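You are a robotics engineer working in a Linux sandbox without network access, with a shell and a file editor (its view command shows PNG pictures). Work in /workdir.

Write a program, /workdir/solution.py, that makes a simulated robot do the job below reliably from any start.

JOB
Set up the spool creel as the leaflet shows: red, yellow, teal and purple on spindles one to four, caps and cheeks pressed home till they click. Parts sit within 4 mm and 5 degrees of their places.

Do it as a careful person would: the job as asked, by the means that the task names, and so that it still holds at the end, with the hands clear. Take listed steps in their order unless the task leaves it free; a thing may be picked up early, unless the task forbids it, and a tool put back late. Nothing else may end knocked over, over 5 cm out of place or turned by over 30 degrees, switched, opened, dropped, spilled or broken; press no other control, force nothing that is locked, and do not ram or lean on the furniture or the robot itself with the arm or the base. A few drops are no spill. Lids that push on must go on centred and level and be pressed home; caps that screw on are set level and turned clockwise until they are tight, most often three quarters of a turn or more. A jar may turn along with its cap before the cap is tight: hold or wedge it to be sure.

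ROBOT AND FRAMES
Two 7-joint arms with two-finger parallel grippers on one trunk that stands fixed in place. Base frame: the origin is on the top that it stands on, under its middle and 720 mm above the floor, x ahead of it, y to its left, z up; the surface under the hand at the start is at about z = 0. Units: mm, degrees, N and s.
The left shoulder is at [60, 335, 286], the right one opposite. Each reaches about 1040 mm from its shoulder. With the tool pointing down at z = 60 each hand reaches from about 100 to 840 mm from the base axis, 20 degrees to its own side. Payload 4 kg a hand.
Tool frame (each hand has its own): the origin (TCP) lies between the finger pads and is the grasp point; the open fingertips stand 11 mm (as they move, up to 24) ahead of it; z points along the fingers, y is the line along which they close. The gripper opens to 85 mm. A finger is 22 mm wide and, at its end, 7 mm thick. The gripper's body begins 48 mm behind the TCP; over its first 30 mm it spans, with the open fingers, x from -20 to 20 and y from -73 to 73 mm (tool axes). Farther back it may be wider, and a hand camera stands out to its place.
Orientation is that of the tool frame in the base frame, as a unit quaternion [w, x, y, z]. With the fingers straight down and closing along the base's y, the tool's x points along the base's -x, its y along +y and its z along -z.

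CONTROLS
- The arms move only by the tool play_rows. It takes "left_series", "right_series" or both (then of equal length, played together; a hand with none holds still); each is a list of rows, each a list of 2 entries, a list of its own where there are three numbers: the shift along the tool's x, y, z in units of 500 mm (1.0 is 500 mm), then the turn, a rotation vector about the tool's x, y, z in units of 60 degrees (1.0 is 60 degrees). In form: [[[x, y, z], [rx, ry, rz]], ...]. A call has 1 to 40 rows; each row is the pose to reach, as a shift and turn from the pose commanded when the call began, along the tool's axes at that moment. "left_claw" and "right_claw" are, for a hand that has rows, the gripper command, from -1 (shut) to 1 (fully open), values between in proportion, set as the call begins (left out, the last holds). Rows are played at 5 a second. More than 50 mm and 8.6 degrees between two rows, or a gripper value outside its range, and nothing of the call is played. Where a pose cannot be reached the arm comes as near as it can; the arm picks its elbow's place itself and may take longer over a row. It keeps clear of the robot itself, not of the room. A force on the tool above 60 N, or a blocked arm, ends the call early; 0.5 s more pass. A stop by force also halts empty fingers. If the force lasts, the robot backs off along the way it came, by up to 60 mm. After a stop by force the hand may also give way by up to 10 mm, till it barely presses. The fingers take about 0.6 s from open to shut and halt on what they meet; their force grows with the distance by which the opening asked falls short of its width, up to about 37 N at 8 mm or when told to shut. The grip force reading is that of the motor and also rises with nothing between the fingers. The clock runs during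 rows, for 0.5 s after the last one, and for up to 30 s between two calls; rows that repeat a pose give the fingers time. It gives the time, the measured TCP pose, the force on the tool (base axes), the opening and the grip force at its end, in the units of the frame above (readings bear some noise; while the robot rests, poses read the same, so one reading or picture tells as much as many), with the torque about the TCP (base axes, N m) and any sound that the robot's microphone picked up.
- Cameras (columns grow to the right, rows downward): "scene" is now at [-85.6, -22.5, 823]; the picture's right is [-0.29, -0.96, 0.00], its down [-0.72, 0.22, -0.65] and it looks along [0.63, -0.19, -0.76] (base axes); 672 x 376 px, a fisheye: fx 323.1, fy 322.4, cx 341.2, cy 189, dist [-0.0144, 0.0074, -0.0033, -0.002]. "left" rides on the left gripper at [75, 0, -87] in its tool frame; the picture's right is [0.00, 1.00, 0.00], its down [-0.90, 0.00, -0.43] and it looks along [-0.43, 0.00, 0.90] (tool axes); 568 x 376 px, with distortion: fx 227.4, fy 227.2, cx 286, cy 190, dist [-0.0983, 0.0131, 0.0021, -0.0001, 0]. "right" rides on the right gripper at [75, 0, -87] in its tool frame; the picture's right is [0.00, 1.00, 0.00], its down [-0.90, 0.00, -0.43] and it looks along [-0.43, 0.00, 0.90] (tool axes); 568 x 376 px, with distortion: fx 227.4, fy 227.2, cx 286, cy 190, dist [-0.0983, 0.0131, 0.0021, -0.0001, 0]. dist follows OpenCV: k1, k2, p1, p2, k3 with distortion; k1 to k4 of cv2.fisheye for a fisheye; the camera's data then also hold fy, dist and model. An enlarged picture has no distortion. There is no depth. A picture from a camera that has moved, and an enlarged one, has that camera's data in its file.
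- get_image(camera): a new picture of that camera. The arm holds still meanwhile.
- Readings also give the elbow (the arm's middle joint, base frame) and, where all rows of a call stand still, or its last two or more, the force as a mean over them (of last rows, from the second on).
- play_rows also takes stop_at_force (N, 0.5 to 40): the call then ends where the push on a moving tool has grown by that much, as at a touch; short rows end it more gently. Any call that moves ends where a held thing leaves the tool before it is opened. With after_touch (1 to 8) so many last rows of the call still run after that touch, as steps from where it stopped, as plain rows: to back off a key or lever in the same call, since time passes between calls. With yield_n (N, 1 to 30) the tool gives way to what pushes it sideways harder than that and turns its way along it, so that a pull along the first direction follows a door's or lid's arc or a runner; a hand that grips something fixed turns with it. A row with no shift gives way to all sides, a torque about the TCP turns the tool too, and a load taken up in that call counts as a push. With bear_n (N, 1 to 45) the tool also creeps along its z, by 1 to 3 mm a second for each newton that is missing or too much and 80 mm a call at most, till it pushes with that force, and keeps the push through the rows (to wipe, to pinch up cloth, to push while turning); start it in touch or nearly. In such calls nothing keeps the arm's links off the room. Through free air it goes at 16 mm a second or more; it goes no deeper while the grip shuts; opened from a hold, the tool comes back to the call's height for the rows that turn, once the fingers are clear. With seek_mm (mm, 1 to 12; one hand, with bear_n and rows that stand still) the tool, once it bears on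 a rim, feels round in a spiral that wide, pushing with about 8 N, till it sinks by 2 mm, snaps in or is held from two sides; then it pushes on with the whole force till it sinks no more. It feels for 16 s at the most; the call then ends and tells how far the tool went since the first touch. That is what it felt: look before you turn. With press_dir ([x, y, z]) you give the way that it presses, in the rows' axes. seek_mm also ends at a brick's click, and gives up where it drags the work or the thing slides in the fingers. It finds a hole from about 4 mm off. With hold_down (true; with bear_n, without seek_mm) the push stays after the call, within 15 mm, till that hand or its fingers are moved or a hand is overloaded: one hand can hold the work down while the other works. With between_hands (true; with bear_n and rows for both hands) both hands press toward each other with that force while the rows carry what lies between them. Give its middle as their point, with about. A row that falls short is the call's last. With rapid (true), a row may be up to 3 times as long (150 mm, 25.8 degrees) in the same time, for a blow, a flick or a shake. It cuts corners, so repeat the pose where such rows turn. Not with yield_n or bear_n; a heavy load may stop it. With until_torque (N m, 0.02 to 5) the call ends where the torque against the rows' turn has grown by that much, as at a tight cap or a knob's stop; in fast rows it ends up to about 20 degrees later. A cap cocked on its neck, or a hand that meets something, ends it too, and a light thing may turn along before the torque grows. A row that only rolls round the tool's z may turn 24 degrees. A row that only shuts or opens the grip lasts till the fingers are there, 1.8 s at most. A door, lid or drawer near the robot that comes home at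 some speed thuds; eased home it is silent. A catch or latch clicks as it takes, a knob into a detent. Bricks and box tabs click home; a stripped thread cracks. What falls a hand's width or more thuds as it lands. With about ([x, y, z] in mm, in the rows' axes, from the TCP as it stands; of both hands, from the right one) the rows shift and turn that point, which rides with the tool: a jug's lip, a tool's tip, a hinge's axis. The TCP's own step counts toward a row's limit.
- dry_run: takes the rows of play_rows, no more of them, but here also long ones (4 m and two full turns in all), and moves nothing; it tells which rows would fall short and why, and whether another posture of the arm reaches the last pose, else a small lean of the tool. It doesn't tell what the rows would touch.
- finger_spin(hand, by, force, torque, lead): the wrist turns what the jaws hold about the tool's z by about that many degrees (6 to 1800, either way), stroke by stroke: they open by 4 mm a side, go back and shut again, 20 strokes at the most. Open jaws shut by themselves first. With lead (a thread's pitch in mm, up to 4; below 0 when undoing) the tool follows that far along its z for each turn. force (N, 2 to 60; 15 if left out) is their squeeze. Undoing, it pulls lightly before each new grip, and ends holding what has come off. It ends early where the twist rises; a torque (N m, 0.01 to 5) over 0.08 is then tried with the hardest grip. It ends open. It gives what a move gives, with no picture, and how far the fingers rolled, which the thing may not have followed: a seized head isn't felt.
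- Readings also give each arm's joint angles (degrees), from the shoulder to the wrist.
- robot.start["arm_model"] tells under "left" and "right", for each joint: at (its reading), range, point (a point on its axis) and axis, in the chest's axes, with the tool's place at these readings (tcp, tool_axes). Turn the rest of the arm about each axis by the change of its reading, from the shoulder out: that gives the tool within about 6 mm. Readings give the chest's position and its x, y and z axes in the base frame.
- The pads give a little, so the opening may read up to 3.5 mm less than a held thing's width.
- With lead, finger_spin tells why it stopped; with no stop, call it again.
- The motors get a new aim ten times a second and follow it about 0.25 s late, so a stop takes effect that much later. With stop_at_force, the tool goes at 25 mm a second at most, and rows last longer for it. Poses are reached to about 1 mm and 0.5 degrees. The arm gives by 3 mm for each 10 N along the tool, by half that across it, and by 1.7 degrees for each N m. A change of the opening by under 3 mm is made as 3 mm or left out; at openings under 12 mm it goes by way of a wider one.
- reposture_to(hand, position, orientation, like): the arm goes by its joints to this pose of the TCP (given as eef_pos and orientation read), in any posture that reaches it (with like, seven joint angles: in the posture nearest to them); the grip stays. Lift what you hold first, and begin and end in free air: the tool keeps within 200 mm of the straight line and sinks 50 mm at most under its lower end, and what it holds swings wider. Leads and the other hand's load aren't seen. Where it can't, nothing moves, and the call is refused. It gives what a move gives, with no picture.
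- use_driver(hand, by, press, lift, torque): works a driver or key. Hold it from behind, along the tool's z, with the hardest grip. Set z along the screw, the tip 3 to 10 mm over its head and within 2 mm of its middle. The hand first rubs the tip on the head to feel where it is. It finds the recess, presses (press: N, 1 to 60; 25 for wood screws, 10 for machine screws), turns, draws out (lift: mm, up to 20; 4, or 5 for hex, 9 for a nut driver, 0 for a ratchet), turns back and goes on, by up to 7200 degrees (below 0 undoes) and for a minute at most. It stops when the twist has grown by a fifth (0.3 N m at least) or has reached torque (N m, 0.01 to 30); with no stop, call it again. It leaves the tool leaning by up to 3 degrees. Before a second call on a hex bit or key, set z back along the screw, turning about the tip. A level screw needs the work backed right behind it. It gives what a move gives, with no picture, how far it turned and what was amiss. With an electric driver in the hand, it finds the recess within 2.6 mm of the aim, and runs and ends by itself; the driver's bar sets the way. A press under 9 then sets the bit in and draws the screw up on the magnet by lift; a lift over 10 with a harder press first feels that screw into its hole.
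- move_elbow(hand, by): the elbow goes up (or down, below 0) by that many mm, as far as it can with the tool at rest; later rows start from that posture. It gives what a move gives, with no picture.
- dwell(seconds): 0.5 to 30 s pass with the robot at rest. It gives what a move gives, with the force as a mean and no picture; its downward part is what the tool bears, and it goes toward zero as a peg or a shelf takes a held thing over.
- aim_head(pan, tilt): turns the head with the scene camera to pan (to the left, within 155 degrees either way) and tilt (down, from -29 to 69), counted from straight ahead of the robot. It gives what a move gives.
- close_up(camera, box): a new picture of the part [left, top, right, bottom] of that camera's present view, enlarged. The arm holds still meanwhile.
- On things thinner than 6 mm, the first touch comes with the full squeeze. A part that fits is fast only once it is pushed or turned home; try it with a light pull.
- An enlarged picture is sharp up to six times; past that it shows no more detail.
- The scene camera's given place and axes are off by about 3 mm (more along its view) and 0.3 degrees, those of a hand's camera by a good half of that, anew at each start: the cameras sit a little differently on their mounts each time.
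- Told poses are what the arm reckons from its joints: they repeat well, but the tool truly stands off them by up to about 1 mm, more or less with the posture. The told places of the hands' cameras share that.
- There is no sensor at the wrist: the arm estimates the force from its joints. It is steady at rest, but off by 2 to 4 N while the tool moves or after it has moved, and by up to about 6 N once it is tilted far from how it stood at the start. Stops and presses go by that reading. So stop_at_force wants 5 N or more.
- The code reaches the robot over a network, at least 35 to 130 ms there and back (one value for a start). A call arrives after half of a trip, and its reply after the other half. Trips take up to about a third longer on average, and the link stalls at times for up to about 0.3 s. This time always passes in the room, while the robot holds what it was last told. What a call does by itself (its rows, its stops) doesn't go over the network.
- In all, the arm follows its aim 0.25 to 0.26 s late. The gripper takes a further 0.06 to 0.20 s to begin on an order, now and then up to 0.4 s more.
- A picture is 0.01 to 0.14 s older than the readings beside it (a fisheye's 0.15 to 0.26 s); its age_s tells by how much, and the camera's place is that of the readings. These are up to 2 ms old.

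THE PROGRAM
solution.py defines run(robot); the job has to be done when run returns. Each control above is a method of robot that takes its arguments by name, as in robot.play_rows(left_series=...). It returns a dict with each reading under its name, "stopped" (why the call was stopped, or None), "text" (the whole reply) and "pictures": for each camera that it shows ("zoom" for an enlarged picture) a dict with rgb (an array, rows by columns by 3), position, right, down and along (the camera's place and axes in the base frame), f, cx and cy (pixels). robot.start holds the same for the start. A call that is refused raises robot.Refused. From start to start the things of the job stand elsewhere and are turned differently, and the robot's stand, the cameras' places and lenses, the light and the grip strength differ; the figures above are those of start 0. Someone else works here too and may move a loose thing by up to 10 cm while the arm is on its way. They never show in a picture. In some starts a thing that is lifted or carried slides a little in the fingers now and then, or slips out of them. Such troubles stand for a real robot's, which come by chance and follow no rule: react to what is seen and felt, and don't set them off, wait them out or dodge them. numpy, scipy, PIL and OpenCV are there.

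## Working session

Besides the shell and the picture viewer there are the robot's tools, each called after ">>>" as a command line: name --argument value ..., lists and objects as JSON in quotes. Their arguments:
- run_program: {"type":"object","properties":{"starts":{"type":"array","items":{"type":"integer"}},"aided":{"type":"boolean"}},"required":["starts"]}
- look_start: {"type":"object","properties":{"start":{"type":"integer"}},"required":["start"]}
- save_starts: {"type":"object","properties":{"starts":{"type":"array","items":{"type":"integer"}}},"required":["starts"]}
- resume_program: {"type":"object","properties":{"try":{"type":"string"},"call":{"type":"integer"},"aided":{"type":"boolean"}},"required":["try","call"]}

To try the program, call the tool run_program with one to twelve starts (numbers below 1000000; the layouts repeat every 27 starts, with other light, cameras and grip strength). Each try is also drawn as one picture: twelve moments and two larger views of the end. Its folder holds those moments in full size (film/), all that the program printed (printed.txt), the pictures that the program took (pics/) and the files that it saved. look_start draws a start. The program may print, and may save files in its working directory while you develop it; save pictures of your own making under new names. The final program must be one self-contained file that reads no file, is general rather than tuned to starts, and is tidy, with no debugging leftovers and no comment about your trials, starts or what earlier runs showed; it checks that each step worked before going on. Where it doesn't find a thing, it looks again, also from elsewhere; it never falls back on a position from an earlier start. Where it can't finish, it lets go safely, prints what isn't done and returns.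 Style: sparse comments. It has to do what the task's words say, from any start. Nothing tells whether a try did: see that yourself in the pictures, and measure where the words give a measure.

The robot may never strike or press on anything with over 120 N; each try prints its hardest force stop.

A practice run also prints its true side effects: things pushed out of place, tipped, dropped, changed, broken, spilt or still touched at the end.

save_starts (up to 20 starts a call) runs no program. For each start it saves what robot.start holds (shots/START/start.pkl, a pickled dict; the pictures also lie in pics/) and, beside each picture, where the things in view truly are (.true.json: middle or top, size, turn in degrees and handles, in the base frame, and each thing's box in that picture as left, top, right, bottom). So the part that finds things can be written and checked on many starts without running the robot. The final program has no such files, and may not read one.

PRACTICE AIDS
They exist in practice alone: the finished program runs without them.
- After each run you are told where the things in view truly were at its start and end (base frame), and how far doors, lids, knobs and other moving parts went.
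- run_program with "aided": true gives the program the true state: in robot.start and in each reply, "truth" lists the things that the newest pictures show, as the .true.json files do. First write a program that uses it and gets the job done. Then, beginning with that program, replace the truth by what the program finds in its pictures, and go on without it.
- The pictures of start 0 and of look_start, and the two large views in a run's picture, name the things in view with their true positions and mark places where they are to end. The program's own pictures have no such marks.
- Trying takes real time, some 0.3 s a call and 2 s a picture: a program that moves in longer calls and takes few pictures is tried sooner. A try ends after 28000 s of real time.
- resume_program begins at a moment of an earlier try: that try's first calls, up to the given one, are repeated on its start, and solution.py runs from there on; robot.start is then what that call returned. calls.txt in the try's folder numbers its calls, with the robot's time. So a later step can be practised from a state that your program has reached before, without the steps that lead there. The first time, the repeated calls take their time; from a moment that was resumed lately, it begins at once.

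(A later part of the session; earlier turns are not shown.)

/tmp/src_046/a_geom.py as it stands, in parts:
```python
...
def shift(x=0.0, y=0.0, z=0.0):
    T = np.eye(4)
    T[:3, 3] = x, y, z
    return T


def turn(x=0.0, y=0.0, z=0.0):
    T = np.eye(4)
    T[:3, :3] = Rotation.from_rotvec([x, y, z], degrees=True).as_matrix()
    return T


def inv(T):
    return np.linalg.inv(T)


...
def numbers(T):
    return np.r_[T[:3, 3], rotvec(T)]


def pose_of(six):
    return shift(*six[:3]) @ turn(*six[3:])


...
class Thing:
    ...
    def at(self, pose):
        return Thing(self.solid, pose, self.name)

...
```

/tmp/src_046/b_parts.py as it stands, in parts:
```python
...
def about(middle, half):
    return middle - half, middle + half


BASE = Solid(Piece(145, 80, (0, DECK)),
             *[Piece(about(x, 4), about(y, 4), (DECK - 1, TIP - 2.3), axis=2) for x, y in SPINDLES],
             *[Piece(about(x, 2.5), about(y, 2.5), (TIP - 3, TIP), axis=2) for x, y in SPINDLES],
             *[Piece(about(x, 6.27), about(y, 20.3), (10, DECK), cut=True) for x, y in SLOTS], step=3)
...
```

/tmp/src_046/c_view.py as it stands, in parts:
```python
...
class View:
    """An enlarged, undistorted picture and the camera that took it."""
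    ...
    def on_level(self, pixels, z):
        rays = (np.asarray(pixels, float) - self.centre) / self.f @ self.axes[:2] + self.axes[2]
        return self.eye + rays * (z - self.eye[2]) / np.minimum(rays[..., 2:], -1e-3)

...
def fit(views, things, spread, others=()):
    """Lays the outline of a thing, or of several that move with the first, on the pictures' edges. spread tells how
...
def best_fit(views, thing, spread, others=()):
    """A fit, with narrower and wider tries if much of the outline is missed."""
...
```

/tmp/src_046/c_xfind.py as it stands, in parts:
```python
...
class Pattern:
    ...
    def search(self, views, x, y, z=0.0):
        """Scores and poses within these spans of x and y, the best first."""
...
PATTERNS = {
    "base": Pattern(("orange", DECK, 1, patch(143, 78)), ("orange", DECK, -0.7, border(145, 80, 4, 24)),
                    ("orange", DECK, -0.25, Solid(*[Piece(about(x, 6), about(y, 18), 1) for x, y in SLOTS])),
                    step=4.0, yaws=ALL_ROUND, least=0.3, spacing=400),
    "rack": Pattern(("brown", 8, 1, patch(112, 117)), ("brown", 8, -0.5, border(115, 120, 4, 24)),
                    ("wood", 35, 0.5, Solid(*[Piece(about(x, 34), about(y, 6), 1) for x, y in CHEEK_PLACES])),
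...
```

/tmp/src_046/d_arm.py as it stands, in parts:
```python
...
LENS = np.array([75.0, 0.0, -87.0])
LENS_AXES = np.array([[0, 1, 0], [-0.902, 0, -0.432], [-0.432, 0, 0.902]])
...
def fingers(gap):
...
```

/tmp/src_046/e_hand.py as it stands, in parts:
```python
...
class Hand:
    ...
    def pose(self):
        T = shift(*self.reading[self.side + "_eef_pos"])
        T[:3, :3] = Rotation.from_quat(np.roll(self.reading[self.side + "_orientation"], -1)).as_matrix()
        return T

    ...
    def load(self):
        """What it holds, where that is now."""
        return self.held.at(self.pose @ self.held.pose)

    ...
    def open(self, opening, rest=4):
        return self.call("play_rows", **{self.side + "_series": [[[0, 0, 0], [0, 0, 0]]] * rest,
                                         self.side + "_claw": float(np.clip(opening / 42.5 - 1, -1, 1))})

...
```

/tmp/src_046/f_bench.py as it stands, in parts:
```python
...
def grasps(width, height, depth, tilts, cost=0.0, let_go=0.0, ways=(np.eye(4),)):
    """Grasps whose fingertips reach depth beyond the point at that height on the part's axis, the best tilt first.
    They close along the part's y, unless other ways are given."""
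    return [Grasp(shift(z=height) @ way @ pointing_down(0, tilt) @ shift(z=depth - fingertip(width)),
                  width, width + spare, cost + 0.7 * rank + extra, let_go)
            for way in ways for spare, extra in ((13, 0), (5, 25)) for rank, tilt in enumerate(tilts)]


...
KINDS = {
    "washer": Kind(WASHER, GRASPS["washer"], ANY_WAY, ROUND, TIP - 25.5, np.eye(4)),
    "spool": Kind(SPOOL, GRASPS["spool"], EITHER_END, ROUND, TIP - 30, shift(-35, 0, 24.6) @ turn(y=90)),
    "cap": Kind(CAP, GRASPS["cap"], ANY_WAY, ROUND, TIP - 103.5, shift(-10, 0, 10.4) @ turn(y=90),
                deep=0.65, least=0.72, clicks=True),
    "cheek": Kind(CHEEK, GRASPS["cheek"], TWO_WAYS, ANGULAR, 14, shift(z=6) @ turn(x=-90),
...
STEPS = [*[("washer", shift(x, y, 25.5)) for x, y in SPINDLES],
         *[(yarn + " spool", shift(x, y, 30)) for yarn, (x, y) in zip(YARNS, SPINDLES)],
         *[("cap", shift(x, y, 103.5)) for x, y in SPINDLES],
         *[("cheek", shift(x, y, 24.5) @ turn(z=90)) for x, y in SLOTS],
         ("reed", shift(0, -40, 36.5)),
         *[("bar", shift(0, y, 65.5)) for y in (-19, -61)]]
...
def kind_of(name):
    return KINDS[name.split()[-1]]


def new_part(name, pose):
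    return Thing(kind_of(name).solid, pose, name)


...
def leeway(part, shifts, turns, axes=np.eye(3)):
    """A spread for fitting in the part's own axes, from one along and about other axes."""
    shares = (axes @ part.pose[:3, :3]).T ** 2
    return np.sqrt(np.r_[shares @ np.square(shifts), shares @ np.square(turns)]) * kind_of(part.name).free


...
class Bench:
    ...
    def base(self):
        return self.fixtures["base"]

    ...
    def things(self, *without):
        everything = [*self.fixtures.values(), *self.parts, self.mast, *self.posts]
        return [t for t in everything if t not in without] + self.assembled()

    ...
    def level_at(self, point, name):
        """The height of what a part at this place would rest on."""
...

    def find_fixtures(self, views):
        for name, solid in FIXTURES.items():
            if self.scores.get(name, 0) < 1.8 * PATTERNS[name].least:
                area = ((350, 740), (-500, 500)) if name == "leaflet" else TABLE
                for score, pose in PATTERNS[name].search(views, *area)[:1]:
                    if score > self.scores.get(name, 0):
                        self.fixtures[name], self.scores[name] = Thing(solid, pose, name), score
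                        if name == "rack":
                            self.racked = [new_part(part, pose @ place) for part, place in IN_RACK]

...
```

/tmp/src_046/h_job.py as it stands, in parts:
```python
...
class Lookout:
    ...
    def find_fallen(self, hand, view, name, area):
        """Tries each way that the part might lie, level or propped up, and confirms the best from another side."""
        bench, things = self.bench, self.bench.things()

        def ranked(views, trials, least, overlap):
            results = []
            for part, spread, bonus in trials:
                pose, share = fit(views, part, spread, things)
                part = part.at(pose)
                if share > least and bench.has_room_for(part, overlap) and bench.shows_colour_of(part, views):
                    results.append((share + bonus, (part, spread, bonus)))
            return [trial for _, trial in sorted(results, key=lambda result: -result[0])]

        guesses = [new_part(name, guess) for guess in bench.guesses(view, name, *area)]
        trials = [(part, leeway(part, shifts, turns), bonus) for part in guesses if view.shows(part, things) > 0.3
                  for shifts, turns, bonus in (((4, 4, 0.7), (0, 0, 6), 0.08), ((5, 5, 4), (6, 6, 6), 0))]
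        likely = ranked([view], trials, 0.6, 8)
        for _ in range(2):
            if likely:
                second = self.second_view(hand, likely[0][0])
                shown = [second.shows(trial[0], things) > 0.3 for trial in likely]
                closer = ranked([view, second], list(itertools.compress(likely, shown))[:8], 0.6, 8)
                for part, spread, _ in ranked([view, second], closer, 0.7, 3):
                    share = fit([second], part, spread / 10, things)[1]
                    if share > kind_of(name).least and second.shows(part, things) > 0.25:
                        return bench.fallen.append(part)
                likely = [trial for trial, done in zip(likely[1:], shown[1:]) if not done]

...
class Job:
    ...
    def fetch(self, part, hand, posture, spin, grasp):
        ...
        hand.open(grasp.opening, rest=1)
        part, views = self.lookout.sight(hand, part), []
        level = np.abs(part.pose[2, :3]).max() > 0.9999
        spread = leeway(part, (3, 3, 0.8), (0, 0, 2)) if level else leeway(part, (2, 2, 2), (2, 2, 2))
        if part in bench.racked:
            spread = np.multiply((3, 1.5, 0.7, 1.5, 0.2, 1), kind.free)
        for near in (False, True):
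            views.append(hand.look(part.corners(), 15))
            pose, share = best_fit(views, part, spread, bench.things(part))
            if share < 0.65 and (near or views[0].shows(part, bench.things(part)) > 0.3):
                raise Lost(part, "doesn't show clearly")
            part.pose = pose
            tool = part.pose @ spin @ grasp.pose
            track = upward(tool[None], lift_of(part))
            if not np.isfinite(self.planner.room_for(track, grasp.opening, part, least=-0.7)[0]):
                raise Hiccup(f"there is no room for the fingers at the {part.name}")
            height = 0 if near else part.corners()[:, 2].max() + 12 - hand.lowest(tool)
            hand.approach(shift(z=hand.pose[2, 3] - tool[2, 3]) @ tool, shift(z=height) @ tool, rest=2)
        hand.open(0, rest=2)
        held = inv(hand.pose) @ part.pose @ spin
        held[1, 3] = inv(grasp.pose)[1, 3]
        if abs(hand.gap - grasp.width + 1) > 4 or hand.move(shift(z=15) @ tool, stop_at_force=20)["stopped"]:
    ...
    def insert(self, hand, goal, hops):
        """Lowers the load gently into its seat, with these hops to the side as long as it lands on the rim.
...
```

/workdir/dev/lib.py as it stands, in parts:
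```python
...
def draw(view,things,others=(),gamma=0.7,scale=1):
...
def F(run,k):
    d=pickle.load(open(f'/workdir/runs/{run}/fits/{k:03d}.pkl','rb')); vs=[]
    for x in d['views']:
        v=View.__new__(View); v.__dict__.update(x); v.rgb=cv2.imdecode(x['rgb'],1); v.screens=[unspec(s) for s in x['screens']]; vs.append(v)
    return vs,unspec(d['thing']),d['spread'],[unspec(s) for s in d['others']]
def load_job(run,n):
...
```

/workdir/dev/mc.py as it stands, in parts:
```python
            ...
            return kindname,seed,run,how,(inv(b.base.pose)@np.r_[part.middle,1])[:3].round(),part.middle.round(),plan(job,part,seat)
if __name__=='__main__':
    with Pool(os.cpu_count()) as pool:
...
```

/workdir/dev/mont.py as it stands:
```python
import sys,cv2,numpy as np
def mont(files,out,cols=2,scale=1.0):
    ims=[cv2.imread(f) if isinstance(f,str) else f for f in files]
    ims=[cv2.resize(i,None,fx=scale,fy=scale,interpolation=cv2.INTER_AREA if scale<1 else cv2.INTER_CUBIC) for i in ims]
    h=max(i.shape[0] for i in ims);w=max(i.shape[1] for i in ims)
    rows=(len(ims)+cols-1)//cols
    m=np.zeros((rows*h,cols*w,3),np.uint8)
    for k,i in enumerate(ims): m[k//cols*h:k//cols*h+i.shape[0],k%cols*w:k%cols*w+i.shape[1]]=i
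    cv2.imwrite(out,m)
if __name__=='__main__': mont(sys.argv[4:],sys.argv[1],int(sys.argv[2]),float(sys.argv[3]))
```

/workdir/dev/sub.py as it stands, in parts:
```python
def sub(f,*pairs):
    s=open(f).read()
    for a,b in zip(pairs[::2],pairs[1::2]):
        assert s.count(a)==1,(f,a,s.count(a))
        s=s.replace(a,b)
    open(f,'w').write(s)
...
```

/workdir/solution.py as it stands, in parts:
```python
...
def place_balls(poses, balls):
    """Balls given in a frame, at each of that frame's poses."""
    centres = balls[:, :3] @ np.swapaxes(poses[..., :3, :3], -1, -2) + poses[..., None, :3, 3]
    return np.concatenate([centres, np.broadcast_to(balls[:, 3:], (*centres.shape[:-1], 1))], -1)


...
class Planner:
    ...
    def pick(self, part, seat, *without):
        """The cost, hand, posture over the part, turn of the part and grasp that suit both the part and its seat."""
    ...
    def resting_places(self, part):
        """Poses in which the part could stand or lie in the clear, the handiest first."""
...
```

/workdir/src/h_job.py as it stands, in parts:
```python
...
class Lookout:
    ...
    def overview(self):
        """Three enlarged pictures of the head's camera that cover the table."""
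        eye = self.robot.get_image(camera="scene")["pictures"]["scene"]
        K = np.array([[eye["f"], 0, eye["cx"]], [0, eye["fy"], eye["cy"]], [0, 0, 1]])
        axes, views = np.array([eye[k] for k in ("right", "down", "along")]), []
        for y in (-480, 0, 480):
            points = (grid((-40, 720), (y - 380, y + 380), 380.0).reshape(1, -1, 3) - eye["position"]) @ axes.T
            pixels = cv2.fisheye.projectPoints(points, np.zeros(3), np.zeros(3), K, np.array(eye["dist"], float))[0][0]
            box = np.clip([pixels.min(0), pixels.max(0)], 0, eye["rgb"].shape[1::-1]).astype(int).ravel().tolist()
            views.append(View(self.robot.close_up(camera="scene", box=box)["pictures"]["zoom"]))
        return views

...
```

View /tmp/a.png

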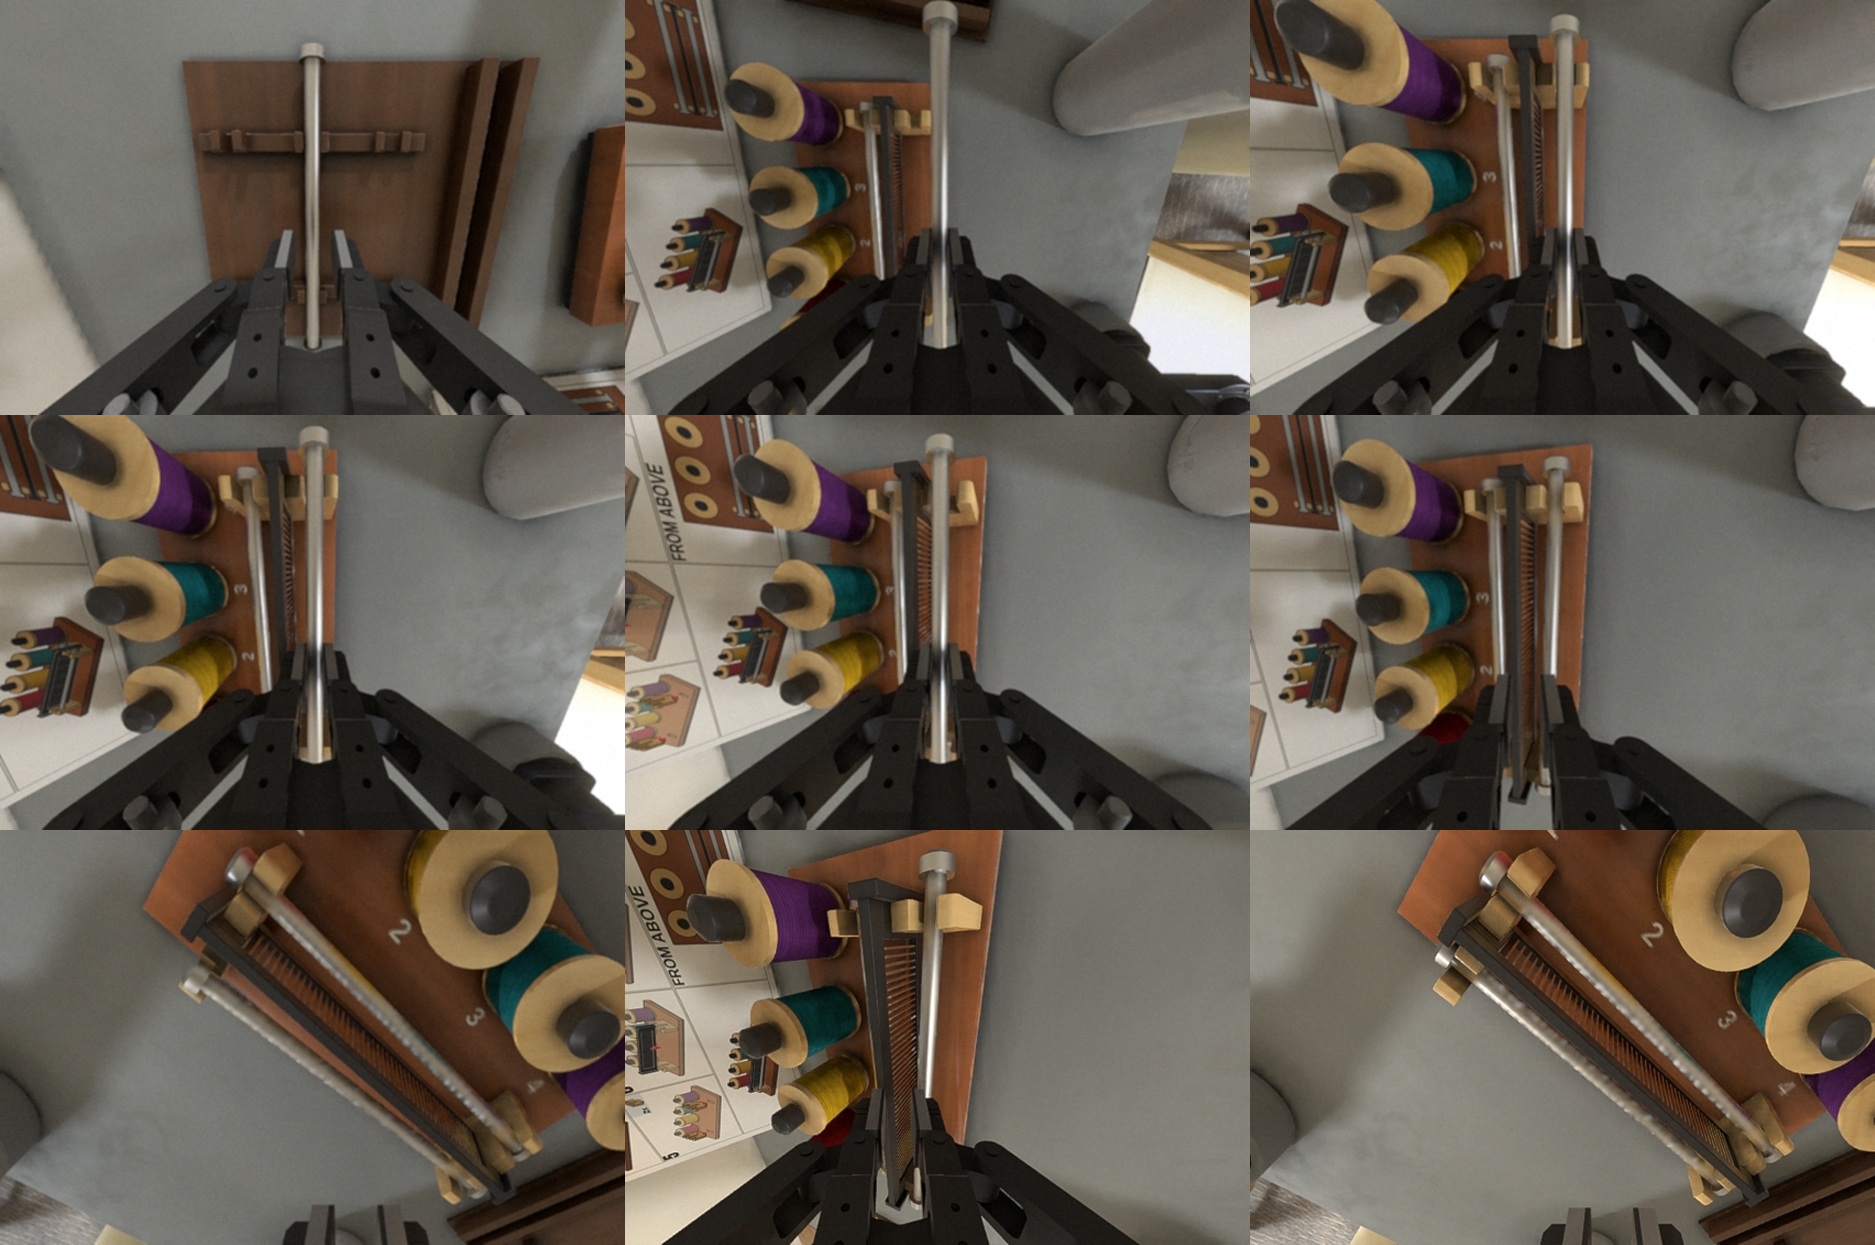

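```bash
cd /workdir; cat > /tmp/an.py <<'EOF'
from lib import *
from PIL import Image
R='/workdir/runs/046_start108/pics/'
def tool(n):
    j=json.load(open(R+f'{n:03d}_zoom.json')); A=np.array([j[k] for k in ('right','down','along')])
    T=np.eye(4); T[:3,:3]=Rotation.from_matrix(A.T@LENS_AXES).as_matrix(); T[:3,3]=np.array(j['position'])-T[:3,:3]@LENS; return T,j
def view(n,X=np.eye(4),gap=85):
    T,j=tool(n); j['rgb']=np.array(Image.open(R+f'{n:03d}_zoom.png').convert('RGB'))
    return View(j,T@X@inv(T),[Thing(fingers(gap),T)])
B0=shift(319,-182)@turn(z=-89)
def calib(ns):
    tools=[tool(n)[0] for n in ns]; seen=[]
    for n in ns:
        v=view(n); p,s=fit([v],Thing(BASE,B0),(6,6,2,.3,.3,2)); seen.append(fit([v],Thing(BASE,p),(1,1,2,.4,.4,.4))[0])
    def misfit(x):
        X, B = pose_of(x[:6]), shift(*x[6:9]) @ turn(z=x[9]) @ shift(z=50)
        errors = [numbers(inv(B) @ W @ X @ inv(W) @ S @ shift(z=50)) / np.repeat([0.5, 0.1], 3) for W, S in zip(tools, seen)]
        return np.r_[np.ravel(errors), x[:6] / np.repeat([2, 0.25], 3), x[8] / 0.7]
    b=least_squares(misfit,np.r_[np.zeros(6),B0[:3,3],-89]); print('calib',b.x,np.abs(b.fun).max()); return pose_of(b.x[:6])
if __name__=='__main__':
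    XL=calib([14,17,20,25]); XR=calib([31,34,37,40]); pickle.dump((XL,XR),open('/tmp/X.pkl','wb'))
    for (a,b,c),T0 in (((633,636,643),shift(289,-488,21)@turn(z=-9)),((657,659,666),shift(281,-542,21)@turn(z=-9))):
        vs=[view(a,XR,22),view(b,XR,22)]; part=new_part('bar',T0); sp=np.multiply((3,1.5,.7,1.5,.2,1),KINDS['bar'].free)
        for k in (1,2):
            part.pose,s=best_fit(vs[:k],part,sp); print(a,k,numbers(inv(T0)@part.pose),s)
        for v in vs: p,s=fit([v],part,sp); print('  single',numbers(inv(T0)@p),s)
        T=tool(c)[0]; print('tool in bar frame at near view',numbers(inv(part.pose)@tool(b)[0])[:3])
    for n,tilt in ((643,22),(643,12),(666,12),(667,12),(676,12),(679,12),(686,12),(692,12),(698,12),(706,12),(710,12),(718,12),(721,12),(729,12),(735,12),(742,12),(748,12),(828,12),(828,0)):
        T=tool(n)[0]; g=grasps(9.5,0,6,(tilt,))[0].pose; v=view(n,XR,8); L=T@inv(g); out=[]
        for sp in ((4,.4,.3,0,.01,.4),(.01,.4,.3,0,4,.4),(4,.4,.3,0,4,.4),(4,.4,3,0,4,.4)):
            p,s=fit([v],new_part('bar',L),sp); out.append(np.r_[numbers(inv(L)@p)[[0,2,4]],s])
        print(n,tilt,*out)
EOF
dev/py /tmp/an.py
```

```text
calib [  -0.89   -1.35   -0.87    0.13    0.08    0.17  319.9  -180.49   -0.04  -88.79] 1.470407750040871
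calib [  -1.34   -0.01   -0.56    0.09   -0.18   -0.01  319.65 -181.33   -0.07  -88.47] 3.1215342072809458
633 1 [-0.12  0.72 -0.32 -0.   -0.03  0.79] 0.9088573360378635
633 2 [-0.08  0.9  -0.08  0.   -0.08  0.81] 0.933352490421456
  single [-0.14  0.72 -0.28  0.   -0.09  0.79] 0.9088573360378635
  single [-0.01  1.08 -0.14  0.   -0.05  0.8 ] 0.9637651821862349
tool in bar frame at near view [ 0.6  -2.45 46.22]
657 1 [-0.23  0.38 -0.75  0.    0.02  0.78] 0.8804720133667502
657 2 [ 0.05  0.56 -1.5   0.   -0.04  0.71] 0.8989690721649484
  single [-0.33  0.39 -1.33  0.   -0.07  0.79] 0.882942057942058
  single [ 0.37  0.91 -1.53  0.   -0.08  0.82] 0.8964650432050275
tool in bar frame at near view [ 9.5   1.03 47.41]
643 22 [0.22 0.01 0.   0.39] [0.   0.   0.26 0.38] [0.86 0.01 0.29 0.35] [0.47 0.6  0.11 0.38]
643 12 [ 1.85  0.02 -0.    0.43] [ 0.    0.03 -1.73  0.39] [ 1.95  0.28 -0.11  0.39] [ 1.99  2.48 -1.15  0.34]
666 12 [-0.63  0.01  0.    0.7 ] [ 0.   -0.02  0.68  0.71] [ 2.23 -0.02  3.12  0.69] [ 1.22 -0.9   2.51  0.69]
667 12 [-0.57  0.01  0.    0.7 ] [ 0.   -0.02  0.69  0.69] [ 1.97 -0.02  2.78  0.67] [ 1.45 -0.78  2.65  0.72]
676 12 [-1.77 -0.03 -0.    0.79] [-0.   -0.04 -3.68  0.71] [-2.33 -0.02 -0.67  0.72] [-3.33 -2.42 -0.33  0.81]
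679 12 [-1.86 -0.03 -0.    0.84] [0.   0.05 1.86 0.75] [-4.7  -0.01 -2.84  0.91] [-4.51 -0.24 -2.52  0.9 ]
686 12 [-1.63 -0.03 -0.    0.75] [ 0.   -0.04 -7.86  0.66] [-2.11 -0.03 -0.52  0.76] [-3.46 -2.11 -0.74  0.81]
692 12 [-1.46 -0.04 -0.    0.73] [-0.   -0.05 -3.92  0.69] [-2.8  -0.03 -1.36  0.8 ] [-3.59 -1.98 -1.07  0.82]
698 12 [-1.1  -0.04 -0.    0.76] [ 0.   -0.06 -2.92  0.62] [-2.75 -0.04 -1.68  0.78] [-3.52 -1.95 -1.38  0.86]
706 12 [-2.94 -0.02 -0.    0.81] [ 0.   -0.05 -2.65  0.69] [-3.04 -0.02 -0.11  0.82] [-3.66 -1.39  0.04  0.83]
710 12 [-3.02 -0.03 -0.    0.87] [-0.   -0.02 -2.85  0.74] [-3.72 -0.02 -0.72  0.9 ] [-4.08 -1.17 -0.44  0.9 ]
718 12 [-0.68 -0.03 -0.    0.69] [-0.   -0.01  0.77  0.67] [-2.43 -0.04 -1.75  0.8 ] [-3.38 -2.16 -1.55  0.81]
721 12 [-0.59 -0.02 -0.    0.89] [-0.    0.03  0.58  0.9 ] [-2.28 -0.01 -1.72  0.9 ] [-2.28 -0.41 -1.5   0.9 ]
729 12 [-4.33 -0.04 -0.    0.86] [ 0.   -0.03 -1.6   0.76] [ 1.23 -0.01 -0.35  0.77] [ 1.18 -0.77  0.02  0.76]
735 12 [-0.24 -0.02 -0.    0.81] [0.   0.   0.19 0.79] [-3.19 -0.02 -2.89  0.89] [-3.85 -1.9  -2.55  0.89]
742 12 [-0.55 -0.03 -0.    0.83] [-0.    0.02  0.58  0.79] [-3.23 -0.03 -2.64  0.88] [-3.73 -1.12 -2.55  0.89]
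748 12 [ 0.01 -0.05 -0.    0.79] [-0.   -0.   -0.06  0.79] [-3.45 -0.03 -3.42  0.9 ] [-3.73 -1.5  -2.93  0.89]
828 12 [-3.23  0.02  0.    0.66] [-0.    0.01 -1.79  0.6 ] [ 0.12 -0.    3.46  0.68] [ 0.25 -0.29  3.8   0.68]
828 0 [ 0.14 -0.04 -0.    0.95] [-0.   -0.   -0.32  0.95] [-0.42 -0.02 -0.98  0.96] [-0.86 -1.23 -1.04  0.96]
```

```bash
cd /workdir; cat > /tmp/an2.py <<'EOF'
import sys; sys.path.insert(0,'/tmp')
from an import *
XL,XR=pickle.load(open('/tmp/X.pkl','rb'))
print(numbers(grasps(9.5,0,6,(12,))[0].pose))
T0=shift(281,-542,21)@turn(z=-9)@shift(0,.5)@turn(z=.7)
vs=[view(657,XR,22),view(659,XR,22)]; sp=np.multiply((3,1.5,.7,1.5,.2,1),KINDS['bar'].free)
print(numbers(inv(T0)@tool(657)[0]),numbers(inv(T0)@tool(659)[0]))
print('first bar', numbers(inv(shift(289,-488,21)@turn(z=-9))@tool(633)[0]))
ims=[]
for x in (-8,-6,-4,-2,0,2,4,6,8):
    part=new_part('bar',T0@shift(x)); out=[]
    for k in (1,2):
        part.pose,s=best_fit(vs[:k],part,sp); out.append(np.r_[numbers(inv(T0)@part.pose)[:3],s])
    print(x,*out)
    if x in (0,6,8): ims+=[draw(v,[part],scale=3)[:, 650:1100] for v in vs]
mont(ims,'/tmp/a.png',6,0.7)
EOF
dev/py /tmp/an2.py
```

```text
[   3.74    0.     17.59   -0.   -168.     -0.  ]
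[   9.85    0.83  141.67   -0.07 -167.75    0.03] [   9.52    1.09   45.92   -0.03 -167.8    -0.04]
first bar [   6.35   -0.66  141.98 -171.92   -0.79    0.31]
-8 [-0.46 -0.11 -1.36  0.88] [-0.23  0.06 -1.77  0.9 ]
-6 [-0.47 -0.11 -1.38  0.88] [-0.23  0.06 -1.78  0.9 ]
-4 [-0.27 -0.11 -0.76  0.88] [ 0.05  0.06 -1.5   0.9 ]
-2 [-0.26 -0.11 -0.75  0.88] [ 0.05  0.06 -1.5   0.9 ]
0 [-0.25 -0.11 -0.75  0.88] [ 0.04  0.06 -1.49  0.9 ]
2 [-0.22 -0.11 -0.75  0.88] [ 0.05  0.06 -1.49  0.9 ]
4 [ 6.08 -0.1   0.22  0.84] [ 6.68  0.07 -0.03  0.81]
6 [ 6.12 -0.1   0.22  0.84] [6.69 0.07 0.05 0.81]
8 [ 6.11 -0.1   0.24  0.84] [6.02 0.06 0.25 0.81]
```

View /tmp/a.png

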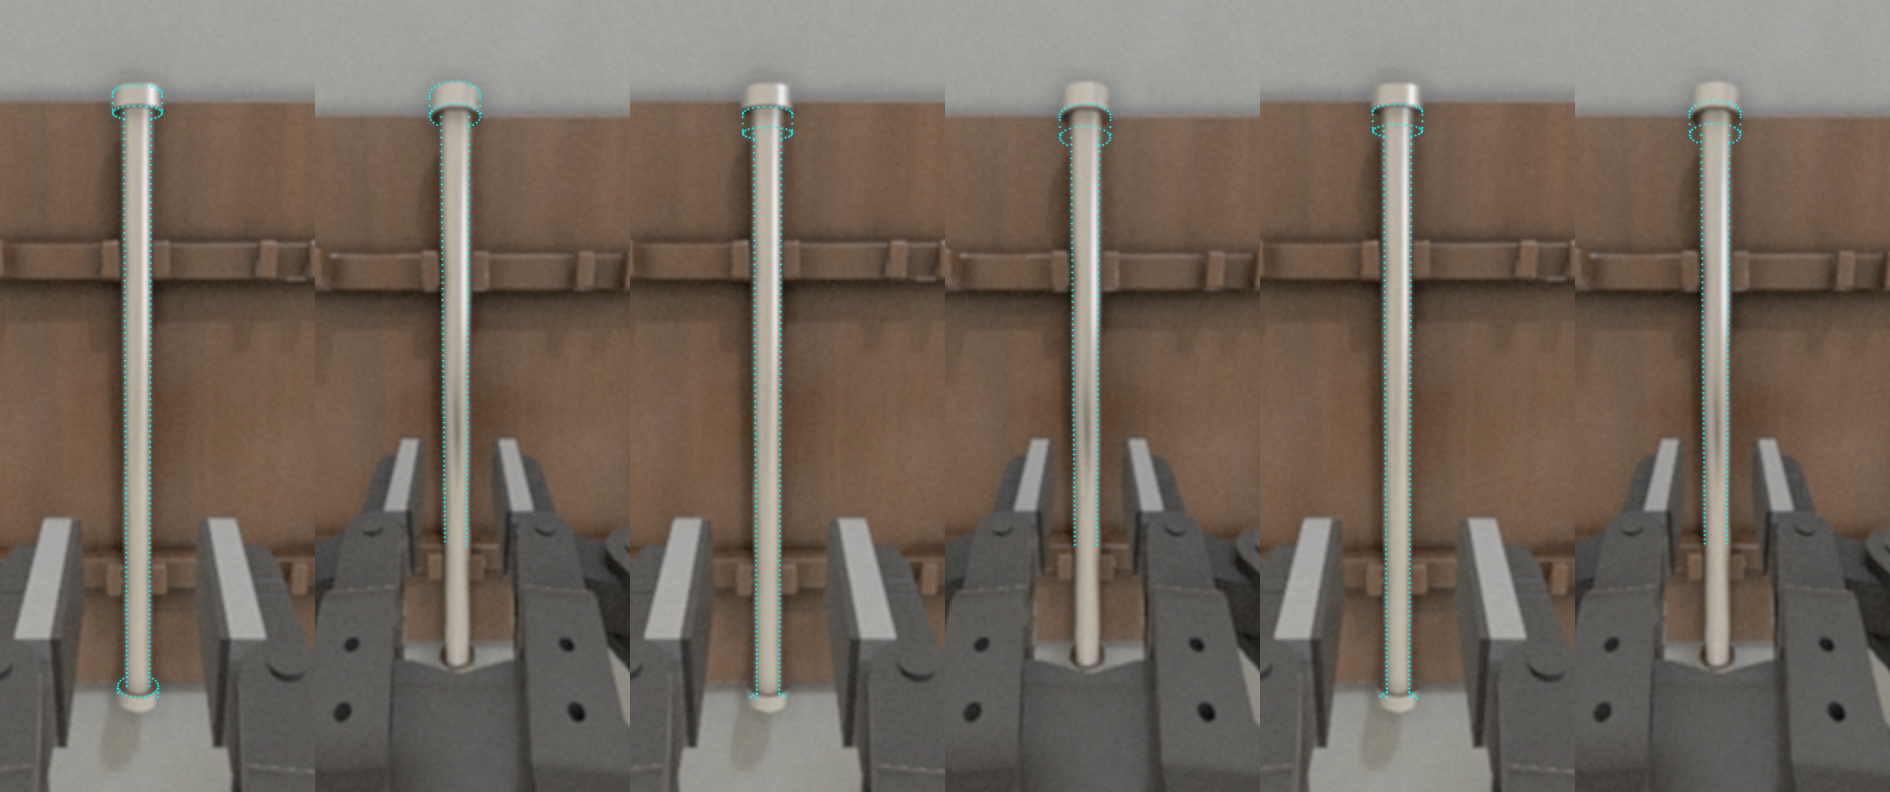

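```bash
cd /workdir; grep -n "fits" -B8 -A8 dev/log.py | sed -n 1,60p; ls -d runs/*/fits | wc -l; ls -d runs/03[0-9]*/fits runs/029*/fits | tr '\n' ' '; cat > /tmp/an3.py <<'EOF'
import sys; sys.path.insert(0,'/tmp')
from an import *
XL,XR=pickle.load(open('/tmp/X.pkl','rb'))
for a,b in ((123,126),(147,151),(175,177),(193,197),(213,216),(232,235),(252,254),(257,258)):
    vs=[view(a,XL,30),view(b,XL,30)]
    c=vs[1].on_level(vs[1].size/2,3)
    sc,T=PATTERNS['washer'].search(vs[:1],about(c[0],30),about(c[1],30))[0]
    out=[]
    for shifts,turns in (((4,4,.7),(0,0,6)),((5,5,4),(6,6,6))):
        part=new_part('washer',T); sp=leeway(part,shifts,turns)
        for v in (vs[:1],vs,vs): part.pose,s=fit(v,part,sp)
        out.append(np.r_[numbers(part.pose)[:5],s])
    print(a,*out)
EOF
dev/py /tmp/an3.py
```

```text
1-
2-
3-# ---- development logging
4-import pickle, time, os, traceback, sys
5-np.set_printoptions(precision=2, suppress=True, linewidth=220)
6-_LOG = open('log.txt', 'w'); _T = {'t': 0, 'n': 0, 'fit': 0, 'truth': []}
7:os.makedirs('fits', exist_ok=True)
8-def log(*a): print('%6.1f #%d' % (_T['t'], _T['n']), *a, file=_LOG, flush=True)
9-class Spy:
10-    def __init__(s, r): s.r = r; s.start = r.start; s.Refused = r.Refused
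11-    def __getattr__(s, name):
12-        f = getattr(s.r, name)
13-        def g(**k):
14-            try: r = f(**k)
15-            except s.r.Refused as e:
--
42-    if who in ('best_fit', '<listcomp>'): who = sys._getframe(2).f_code.co_name + '*'
43-    thing, *more = things if isinstance(things, list) else [things]
44-    if who != 'take_stock' and not (who == 'ranked' and (share < 0.72 or len(views) == 1 and share < 0.8)):
45-        _T['fit'] += 1; k = _T['fit']
46-        tr = _T['truth']; tr = tr.get('things', tr) if isinstance(tr, dict) else tr
47-        mid = thing.at(pose).middle; c = [t for t in tr if all(w in t['name'] for w in thing.name.split())]
48-        e = min([mid - t['centre'] for t in c], key=np.linalg.norm) if c else ''
49-        log('  fit', k, who, thing.name, 'share %.2f' % share, 'moved', numbers(inv(thing.pose) @ pose), 'at', pose[:3, 3], '%.1f' % yaw_of(pose), 'err', e)
50:        cv2.imwrite('fits/%03d.jpg' % k, _overlay(views[-1], thing.at(pose), others), [1, 88])
51:        pickle.dump(dict(views=[dict(rgb=cv2.imencode('.jpg', v.rgb, [1, 97])[1], axes=v.axes, eye=v.eye, f=v.f, centre=v.centre, size=v.size, screens=[_spec(t) for t in v.screens]) for v in views], thing=_spec(thing), more=[_spec(t) for t in more], spread=spread, others=[_spec(t) for t in others]), open('fits/%03d.pkl' % k, 'wb'))
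52-    return pose, share
53-def _wrap(cls, name, after=None):
54-    f = getattr(cls, name)
55-    def g(self, *a, **k):
56-        t0 = time.process_time()
57-        if not after: log(name.upper(), *[x if isinstance(x, str) else getattr(x, 'name', getattr(x, 'side', '')) for x in a])
58-        try: r = f(self, *a, **k)
59-        except Hiccup as e:
116
runs/029_start54/fits runs/029_start55/fits runs/029_start56/fits runs/029_start57/fits runs/029_start58/fits runs/029_start59/fits runs/029_start60/fits runs/029_start61/fits runs/029_start62/fits runs/029_start63/fits runs/029_start64/fits runs/029_start65/fits runs/030_start66/fits runs/030_start67/fits runs/030_start68/fits runs/030_start69/fits runs/030_start70/fits runs/030_start71/fits runs/030_start72/fits runs/030_start73/fits runs/031_start28/fits runs/031_start30/fits runs/031_start32/fits runs/031_start35/fits runs/031_start38/fits runs/031_start40/fits runs/033_start66/fits runs/034_start28/fits runs/034_start32/fits runs/034_start36/fits runs/034_start41/fits runs/034_start56/fits runs/034_start61/fits runs/034_start63/fits runs/034_start70/fits runs/035_start70/fits runs/036_start70/fits runs/037_start31/fits runs/037_start32/fits runs/037_start41/fits runs/037_start57/fits runs/037_start59/fits runs/037_start64/fits runs/037_start67/fits runs/037_start72/fits runs/038_start59/fits runs/039_start100/fits runs/039_start81/fits runs/039_start85/fits runs/039_start89/fits runs/039_start93/fits runs/039_start97/fits 123 [451.72 -19.44  -2.61  -0.     0.     0.73] [451.41 -18.69  -4.08   0.84   1.1    0.74]
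147 [443.51  13.06  -1.48  -0.    -0.     1.  ] [443.51  13.04  -1.52  -0.24  -0.13   1.  ]
175 [418.65  37.5   -1.01   0.    -0.     1.  ] [418.65  37.53  -1.01   0.29   0.05   1.  ]
193 [417.65  75.29  -1.6   -0.    -0.     0.99] [417.64  75.31  -1.65   0.07   0.06   0.99]
213 [440.85  98.28  -1.86  -0.     0.     0.97] [440.85  98.29  -1.89   0.15   0.28   0.97]
232 [439.8   62.47  -1.26  -0.    -0.     0.99] [439.82  62.46  -1.25  -0.21  -0.31   0.99]
252 [449.63  98.16  -0.71   0.    -0.     0.96] [449.65  98.14  -0.72  -0.28  -0.51   0.98]
257 [449.8   97.95   0.43   0.     0.     1.  ] [449.78  98.08   0.06   0.39  -0.08   1.  ]
```

```bash
cd /workdir; cat > /tmp/an4.py <<'EOF'
from lib import *
import re
runs=sorted(glob.glob('/workdir/runs/039_*')+glob.glob('/workdir/runs/030_*')+glob.glob('/workdir/runs/029_start5*'))[int(sys.argv[1])::2]
for r in runs:
    for l in open(r+'/log.txt'):
        m=re.search(r'fit (\d+) fetch\* (bar|reed) share',l)
        if not m: continue
        vs,t,sp,oth=F(os.path.basename(r),int(m[1]))
        if sp[0]<2.9 or sp[0]>3.1: continue
        t=new_part(m[2],t.pose)
        fs=[fit(vs,t.at(t.pose@shift(x)),sp,oth) for x in (0,-6,6)]
        xs=[numbers(inv(fs[0][0])@p)[0] for p,s in fs]
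        alt=[s for x,(p,s) in zip(xs,fs) if abs(x)>1.5]
        print(os.path.basename(r),m[1],m[2],len(vs),'moved %.1f'%numbers(inv(t.pose)@fs[0][0])[0],'share %.2f'%fs[0][1],'margin %.2f'%(max(s for x,(p,s) in zip(xs,fs) if abs(x)<=1.5)-max(alt)) if alt else 'margin 9',np.array(xs),l.split('err')[1].strip())
EOF
export OMP_NUM_THREADS=1 OPENBLAS_NUM_THREADS=1; (timeout 100 dev/py /tmp/an4.py 0 > /tmp/o0 & timeout 100 dev/py /tmp/an4.py 1 > /tmp/o1; wait); cat /tmp/o0 /tmp/o1 | wc -l; cat /tmp/o0 /tmp/o1 | sort -k10,10g | head -24; echo; cat /tmp/o0 /tmp/o1 | awk '$4==1{print $6}' | sort -g | tr '\n' ' '
```

```text
120
029_start56 174 bar 2 moved -0.2 share 0.82 margin 0.02 [ 0.   -5.99  5.94] 
030_start68 544 bar 2 moved 0.1 share 0.90 margin 0.04 [-0.   -5.84  6.2 ] 
029_start58 170 bar 1 moved 0.8 share 0.88 margin 0.05 [ 0.   -6.04  6.46] 
030_start66 348 bar 1 moved -0.3 share 0.84 margin 0.05 [ 0.   -0.02  4.66] 
030_start72 636 bar 1 moved -0.9 share 0.86 margin 0.05 [ 0.   -0.04  5.95] 
039_start100 170 reed 1 moved -0.1 share 0.89 margin 0.05 [-0.   -0.14  5.01] 
029_start57 201 bar 1 moved 0.4 share 0.87 margin 0.06 [ 0.   -3.9   5.69] 
029_start59 162 bar 1 moved -0.5 share 0.93 margin 0.06 [ 0.   -1.71  5.9 ] 
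030_start72 637 bar 2 moved 0.1 share 0.89 margin 0.06 [ 0.   -5.8   5.79] 
039_start81 164 reed 1 moved -0.8 share 0.91 margin 0.06 [ 0.   -0.16  5.16] 
039_start89 215 bar 1 moved -0.2 share 0.87 margin 0.06 [-0.   -0.08  5.82] 
029_start55 182 bar 1 moved -0.8 share 0.89 margin 0.07 [ 0.   -0.02  5.59] 
029_start58 171 bar 2 moved 0.1 share 0.90 margin 0.07 [ 0.   -5.97  5.97] 
030_start68 543 bar 1 moved -0.3 share 0.90 margin 0.07 [-0.   -0.07  6.12] 
039_start97 232 reed 1 moved 0.1 share 0.92 margin 0.07 [ 0.   -0.09  4.98] 
029_start54 129 bar 1 moved -0.4 share 0.90 margin 0.08 [-0.   -5.79  5.84] 
029_start55 160 reed 1 moved -0.8 share 0.91 margin 0.08 [-0.   -0.39  4.88] 
029_start57 202 bar 2 moved 0.1 share 0.86 margin 0.08 [ 0.   -5.51  5.68] 
029_start59 132 reed 1 moved -0.3 share 0.91 margin 0.08 [ 0.   -3.52  5.07] 
030_start71 372 reed 1 moved 0.2 share 0.93 margin 0.08 [ 0.   -0.11  5.29] 
030_start73 329 reed 1 moved -1.2 share 0.90 margin 0.08 [ 0.   -0.19  4.91] 
029_start54 114 reed 1 moved -0.2 share 0.92 margin 0.09 [ 0.   -0.13  4.97] 
029_start54 120 bar 1 moved 0.0 share 0.88 margin 0.09 [ 0.   -0.04  5.51] 
029_start59 133 reed 2 moved 0.1 share 0.94 margin 0.09 [-0.   -0.14  4.91] 

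-1.3 -1.2 -1.1 -0.9 -0.8 -0.8 -0.8 -0.7 -0.7 -0.6 -0.6 -0.6 -0.5 -0.5 -0.5 -0.4 -0.4 -0.4 -0.4 -0.3 -0.3 -0.3 -0.3 -0.3 -0.2 -0.2 -0.2 -0.2 -0.2 -0.1 -0.1 -0.1 -0.1 -0.1 0.0 0.0 0.0 0.0 0.1 0.1 0.1 0.1 0.1 0.1 0.1 0.2 0.2 0.2 0.2 0.3 0.4 0.5 0.5 0.5 0.6 0.8 1.1 1.2 1.4 1.6 
```

```bash
cd /workdir; cat > /tmp/e.py <<'EOF'
import sys; sys.path.insert(0,'/workdir/dev')
from sub import sub
sub('src/h_job.py', '''            pose, share = best_fit(views, part, spread, bench.things(part))
            if share < 0.65''', '''            pose, share = best_fit(views, part, spread, bench.things(part))
            for x in (-6, 6) if part.solid.long else ():    # the two faces of a collar look alike
                other = fit(views, part.at(pose @ shift(x)), spread, bench.things(part))
                if other[1] > share + 0.02:
                    pose, share = other
            if share < 0.65''')
sub('src/h_job.py', "return bench.fallen.append(part)", "return bench.fallen.append(bench.unsunk(part))")
sub('src/f_bench.py', '''    def find_fixtures(self, views):
''', '''    def unsunk(self, part):
        """The part, raised if it was measured a little way into what it lies on."""
        balls = place_balls(part.pose, part.solid.balls)
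        sunk = self.level_at(part.middle, part.name) - (balls[:, 2] - balls[:, 3]).min()
        return part.at(shift(z=sunk) @ part.pose) if 0 < sunk < 3 else part

    def find_fixtures(self, views):
''')
EOF
python3 /tmp/e.py; cat > /tmp/an5.py <<'EOF'
import sys; sys.path.insert(0,'/tmp')
from an import *
n=sorted(int(f[:-4]) for f in os.listdir('/workdir/runs/039_start81/state'))[2]
job=load_job('039_start81',n); b=job.bench
rest=job.planner.resting_places(new_part('washer',shift(300,0,0)))[0]
for z in (0,-0.7,-1.6,-2.6):
    p=new_part('washer',shift(z=z)@rest); q=b.unsunk(p); seat=b.base.pose@STEPS[3][1]
    print(z,q.pose[2,3],job.planner.pick(p,seat)[0],job.planner.pick(q,seat)[0])
for name,seat in STEPS[::2]:
    for T in (b.base.pose@seat, rest@kind_of(name).flat, rest@kind_of(name).upright):
        print(name,round((b.unsunk(new_part(name,T)).pose-T)[2,3],2),end='; ')
print([round((b.unsunk(p).pose-p.pose)[2,3],2) for p in b.racked])
XL,XR=pickle.load(open('/tmp/X.pkl','rb'))
T0=shift(281,-542,21)@turn(z=-9)@shift(0,.5)@turn(z=.7)
vs=[view(657,XR,22),view(659,XR,22)]; spread=np.multiply((3,1.5,.7,1.5,.2,1),KINDS['bar'].free)
for x0 in (0,4,6,10):
    part=new_part('bar',T0@shift(x0))
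    for k in (1,2):
        views=vs[:k]; pose,share=best_fit(views,part,spread)
        for x in (-6, 6):
            other = fit(views, part.at(pose @ shift(x)), spread)
            if other[1] > share + 0.02: pose, share = other
        part.pose=pose
    print(x0,numbers(inv(T0)@pose)[:3],share)
EOF
dev/py /tmp/an5.py; dev/build.sh; python3 -m py_compile solution.py; awk 'length>120{print FILENAME": "FNR}' solution.py; diff /tmp/solution_046.py solution.py; cp solution.py /tmp/solution_047.py; md5sum solution.py
```

```text
0 0.0 31.192558910250675 31.192558910250675
-0.7 0.0 32.97877781270312 31.192558910250675
-1.6 0.0 inf 31.192558910250675
-2.6 0.0 inf 31.192558910250675
washer 0.0; washer 0.0; washer 0.0; washer 0.0; washer 0.0; washer 0.0; red spool 0.0; red spool 1.4; red spool 0.0; teal spool 0.0; teal spool 1.4; teal spool 0.0; cap 0.0; cap 0.0; cap 0.0; cap 0.0; cap 0.0; cap 0.0; cheek 0.0; cheek 0.0; cheek 0.0; reed 0.0; reed 0.0; reed 0.0; bar 0.0; bar 0.0; bar 0.0; [np.float64(0.0), np.float64(0.0), np.float64(0.0), np.float64(0.0), np.float64(0.0)]
0 [ 0.04  0.06 -1.49] 0.9003436426116838
4 [ 0.02  0.06 -1.48] 0.8989690721649484
6 [ 0.05  0.06 -1.48] 0.9003436426116838
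10 [ 0.06  0.06 -1.52] 0.9004115226337448
1008a1009,1014
>     def unsunk(self, part):
>         """The part, raised if it was measured a little way into what it lies on."""
>         balls = place_balls(part.pose, part.solid.balls)
>         sunk = self.level_at(part.middle, part.name) - (balls[:, 2] - balls[:, 3]).min()
>         return part.at(shift(z=sunk) @ part.pose) if 0 < sunk < 3 else part
> 
1475c1481
<                         return bench.fallen.append(part)
---
>                         return bench.fallen.append(bench.unsunk(part))
1639a1646,1649
>             for x in (-6, 6) if part.solid.long else ():    # the two faces of a collar look alike
>                 other = fit(views, part.at(pose @ shift(x)), spread, bench.things(part))
>                 if other[1] > share + 0.02:
>                     pose, share = other
ffcd2dd8e0244fcf5a22a00aef6c6c92  solution.py
```

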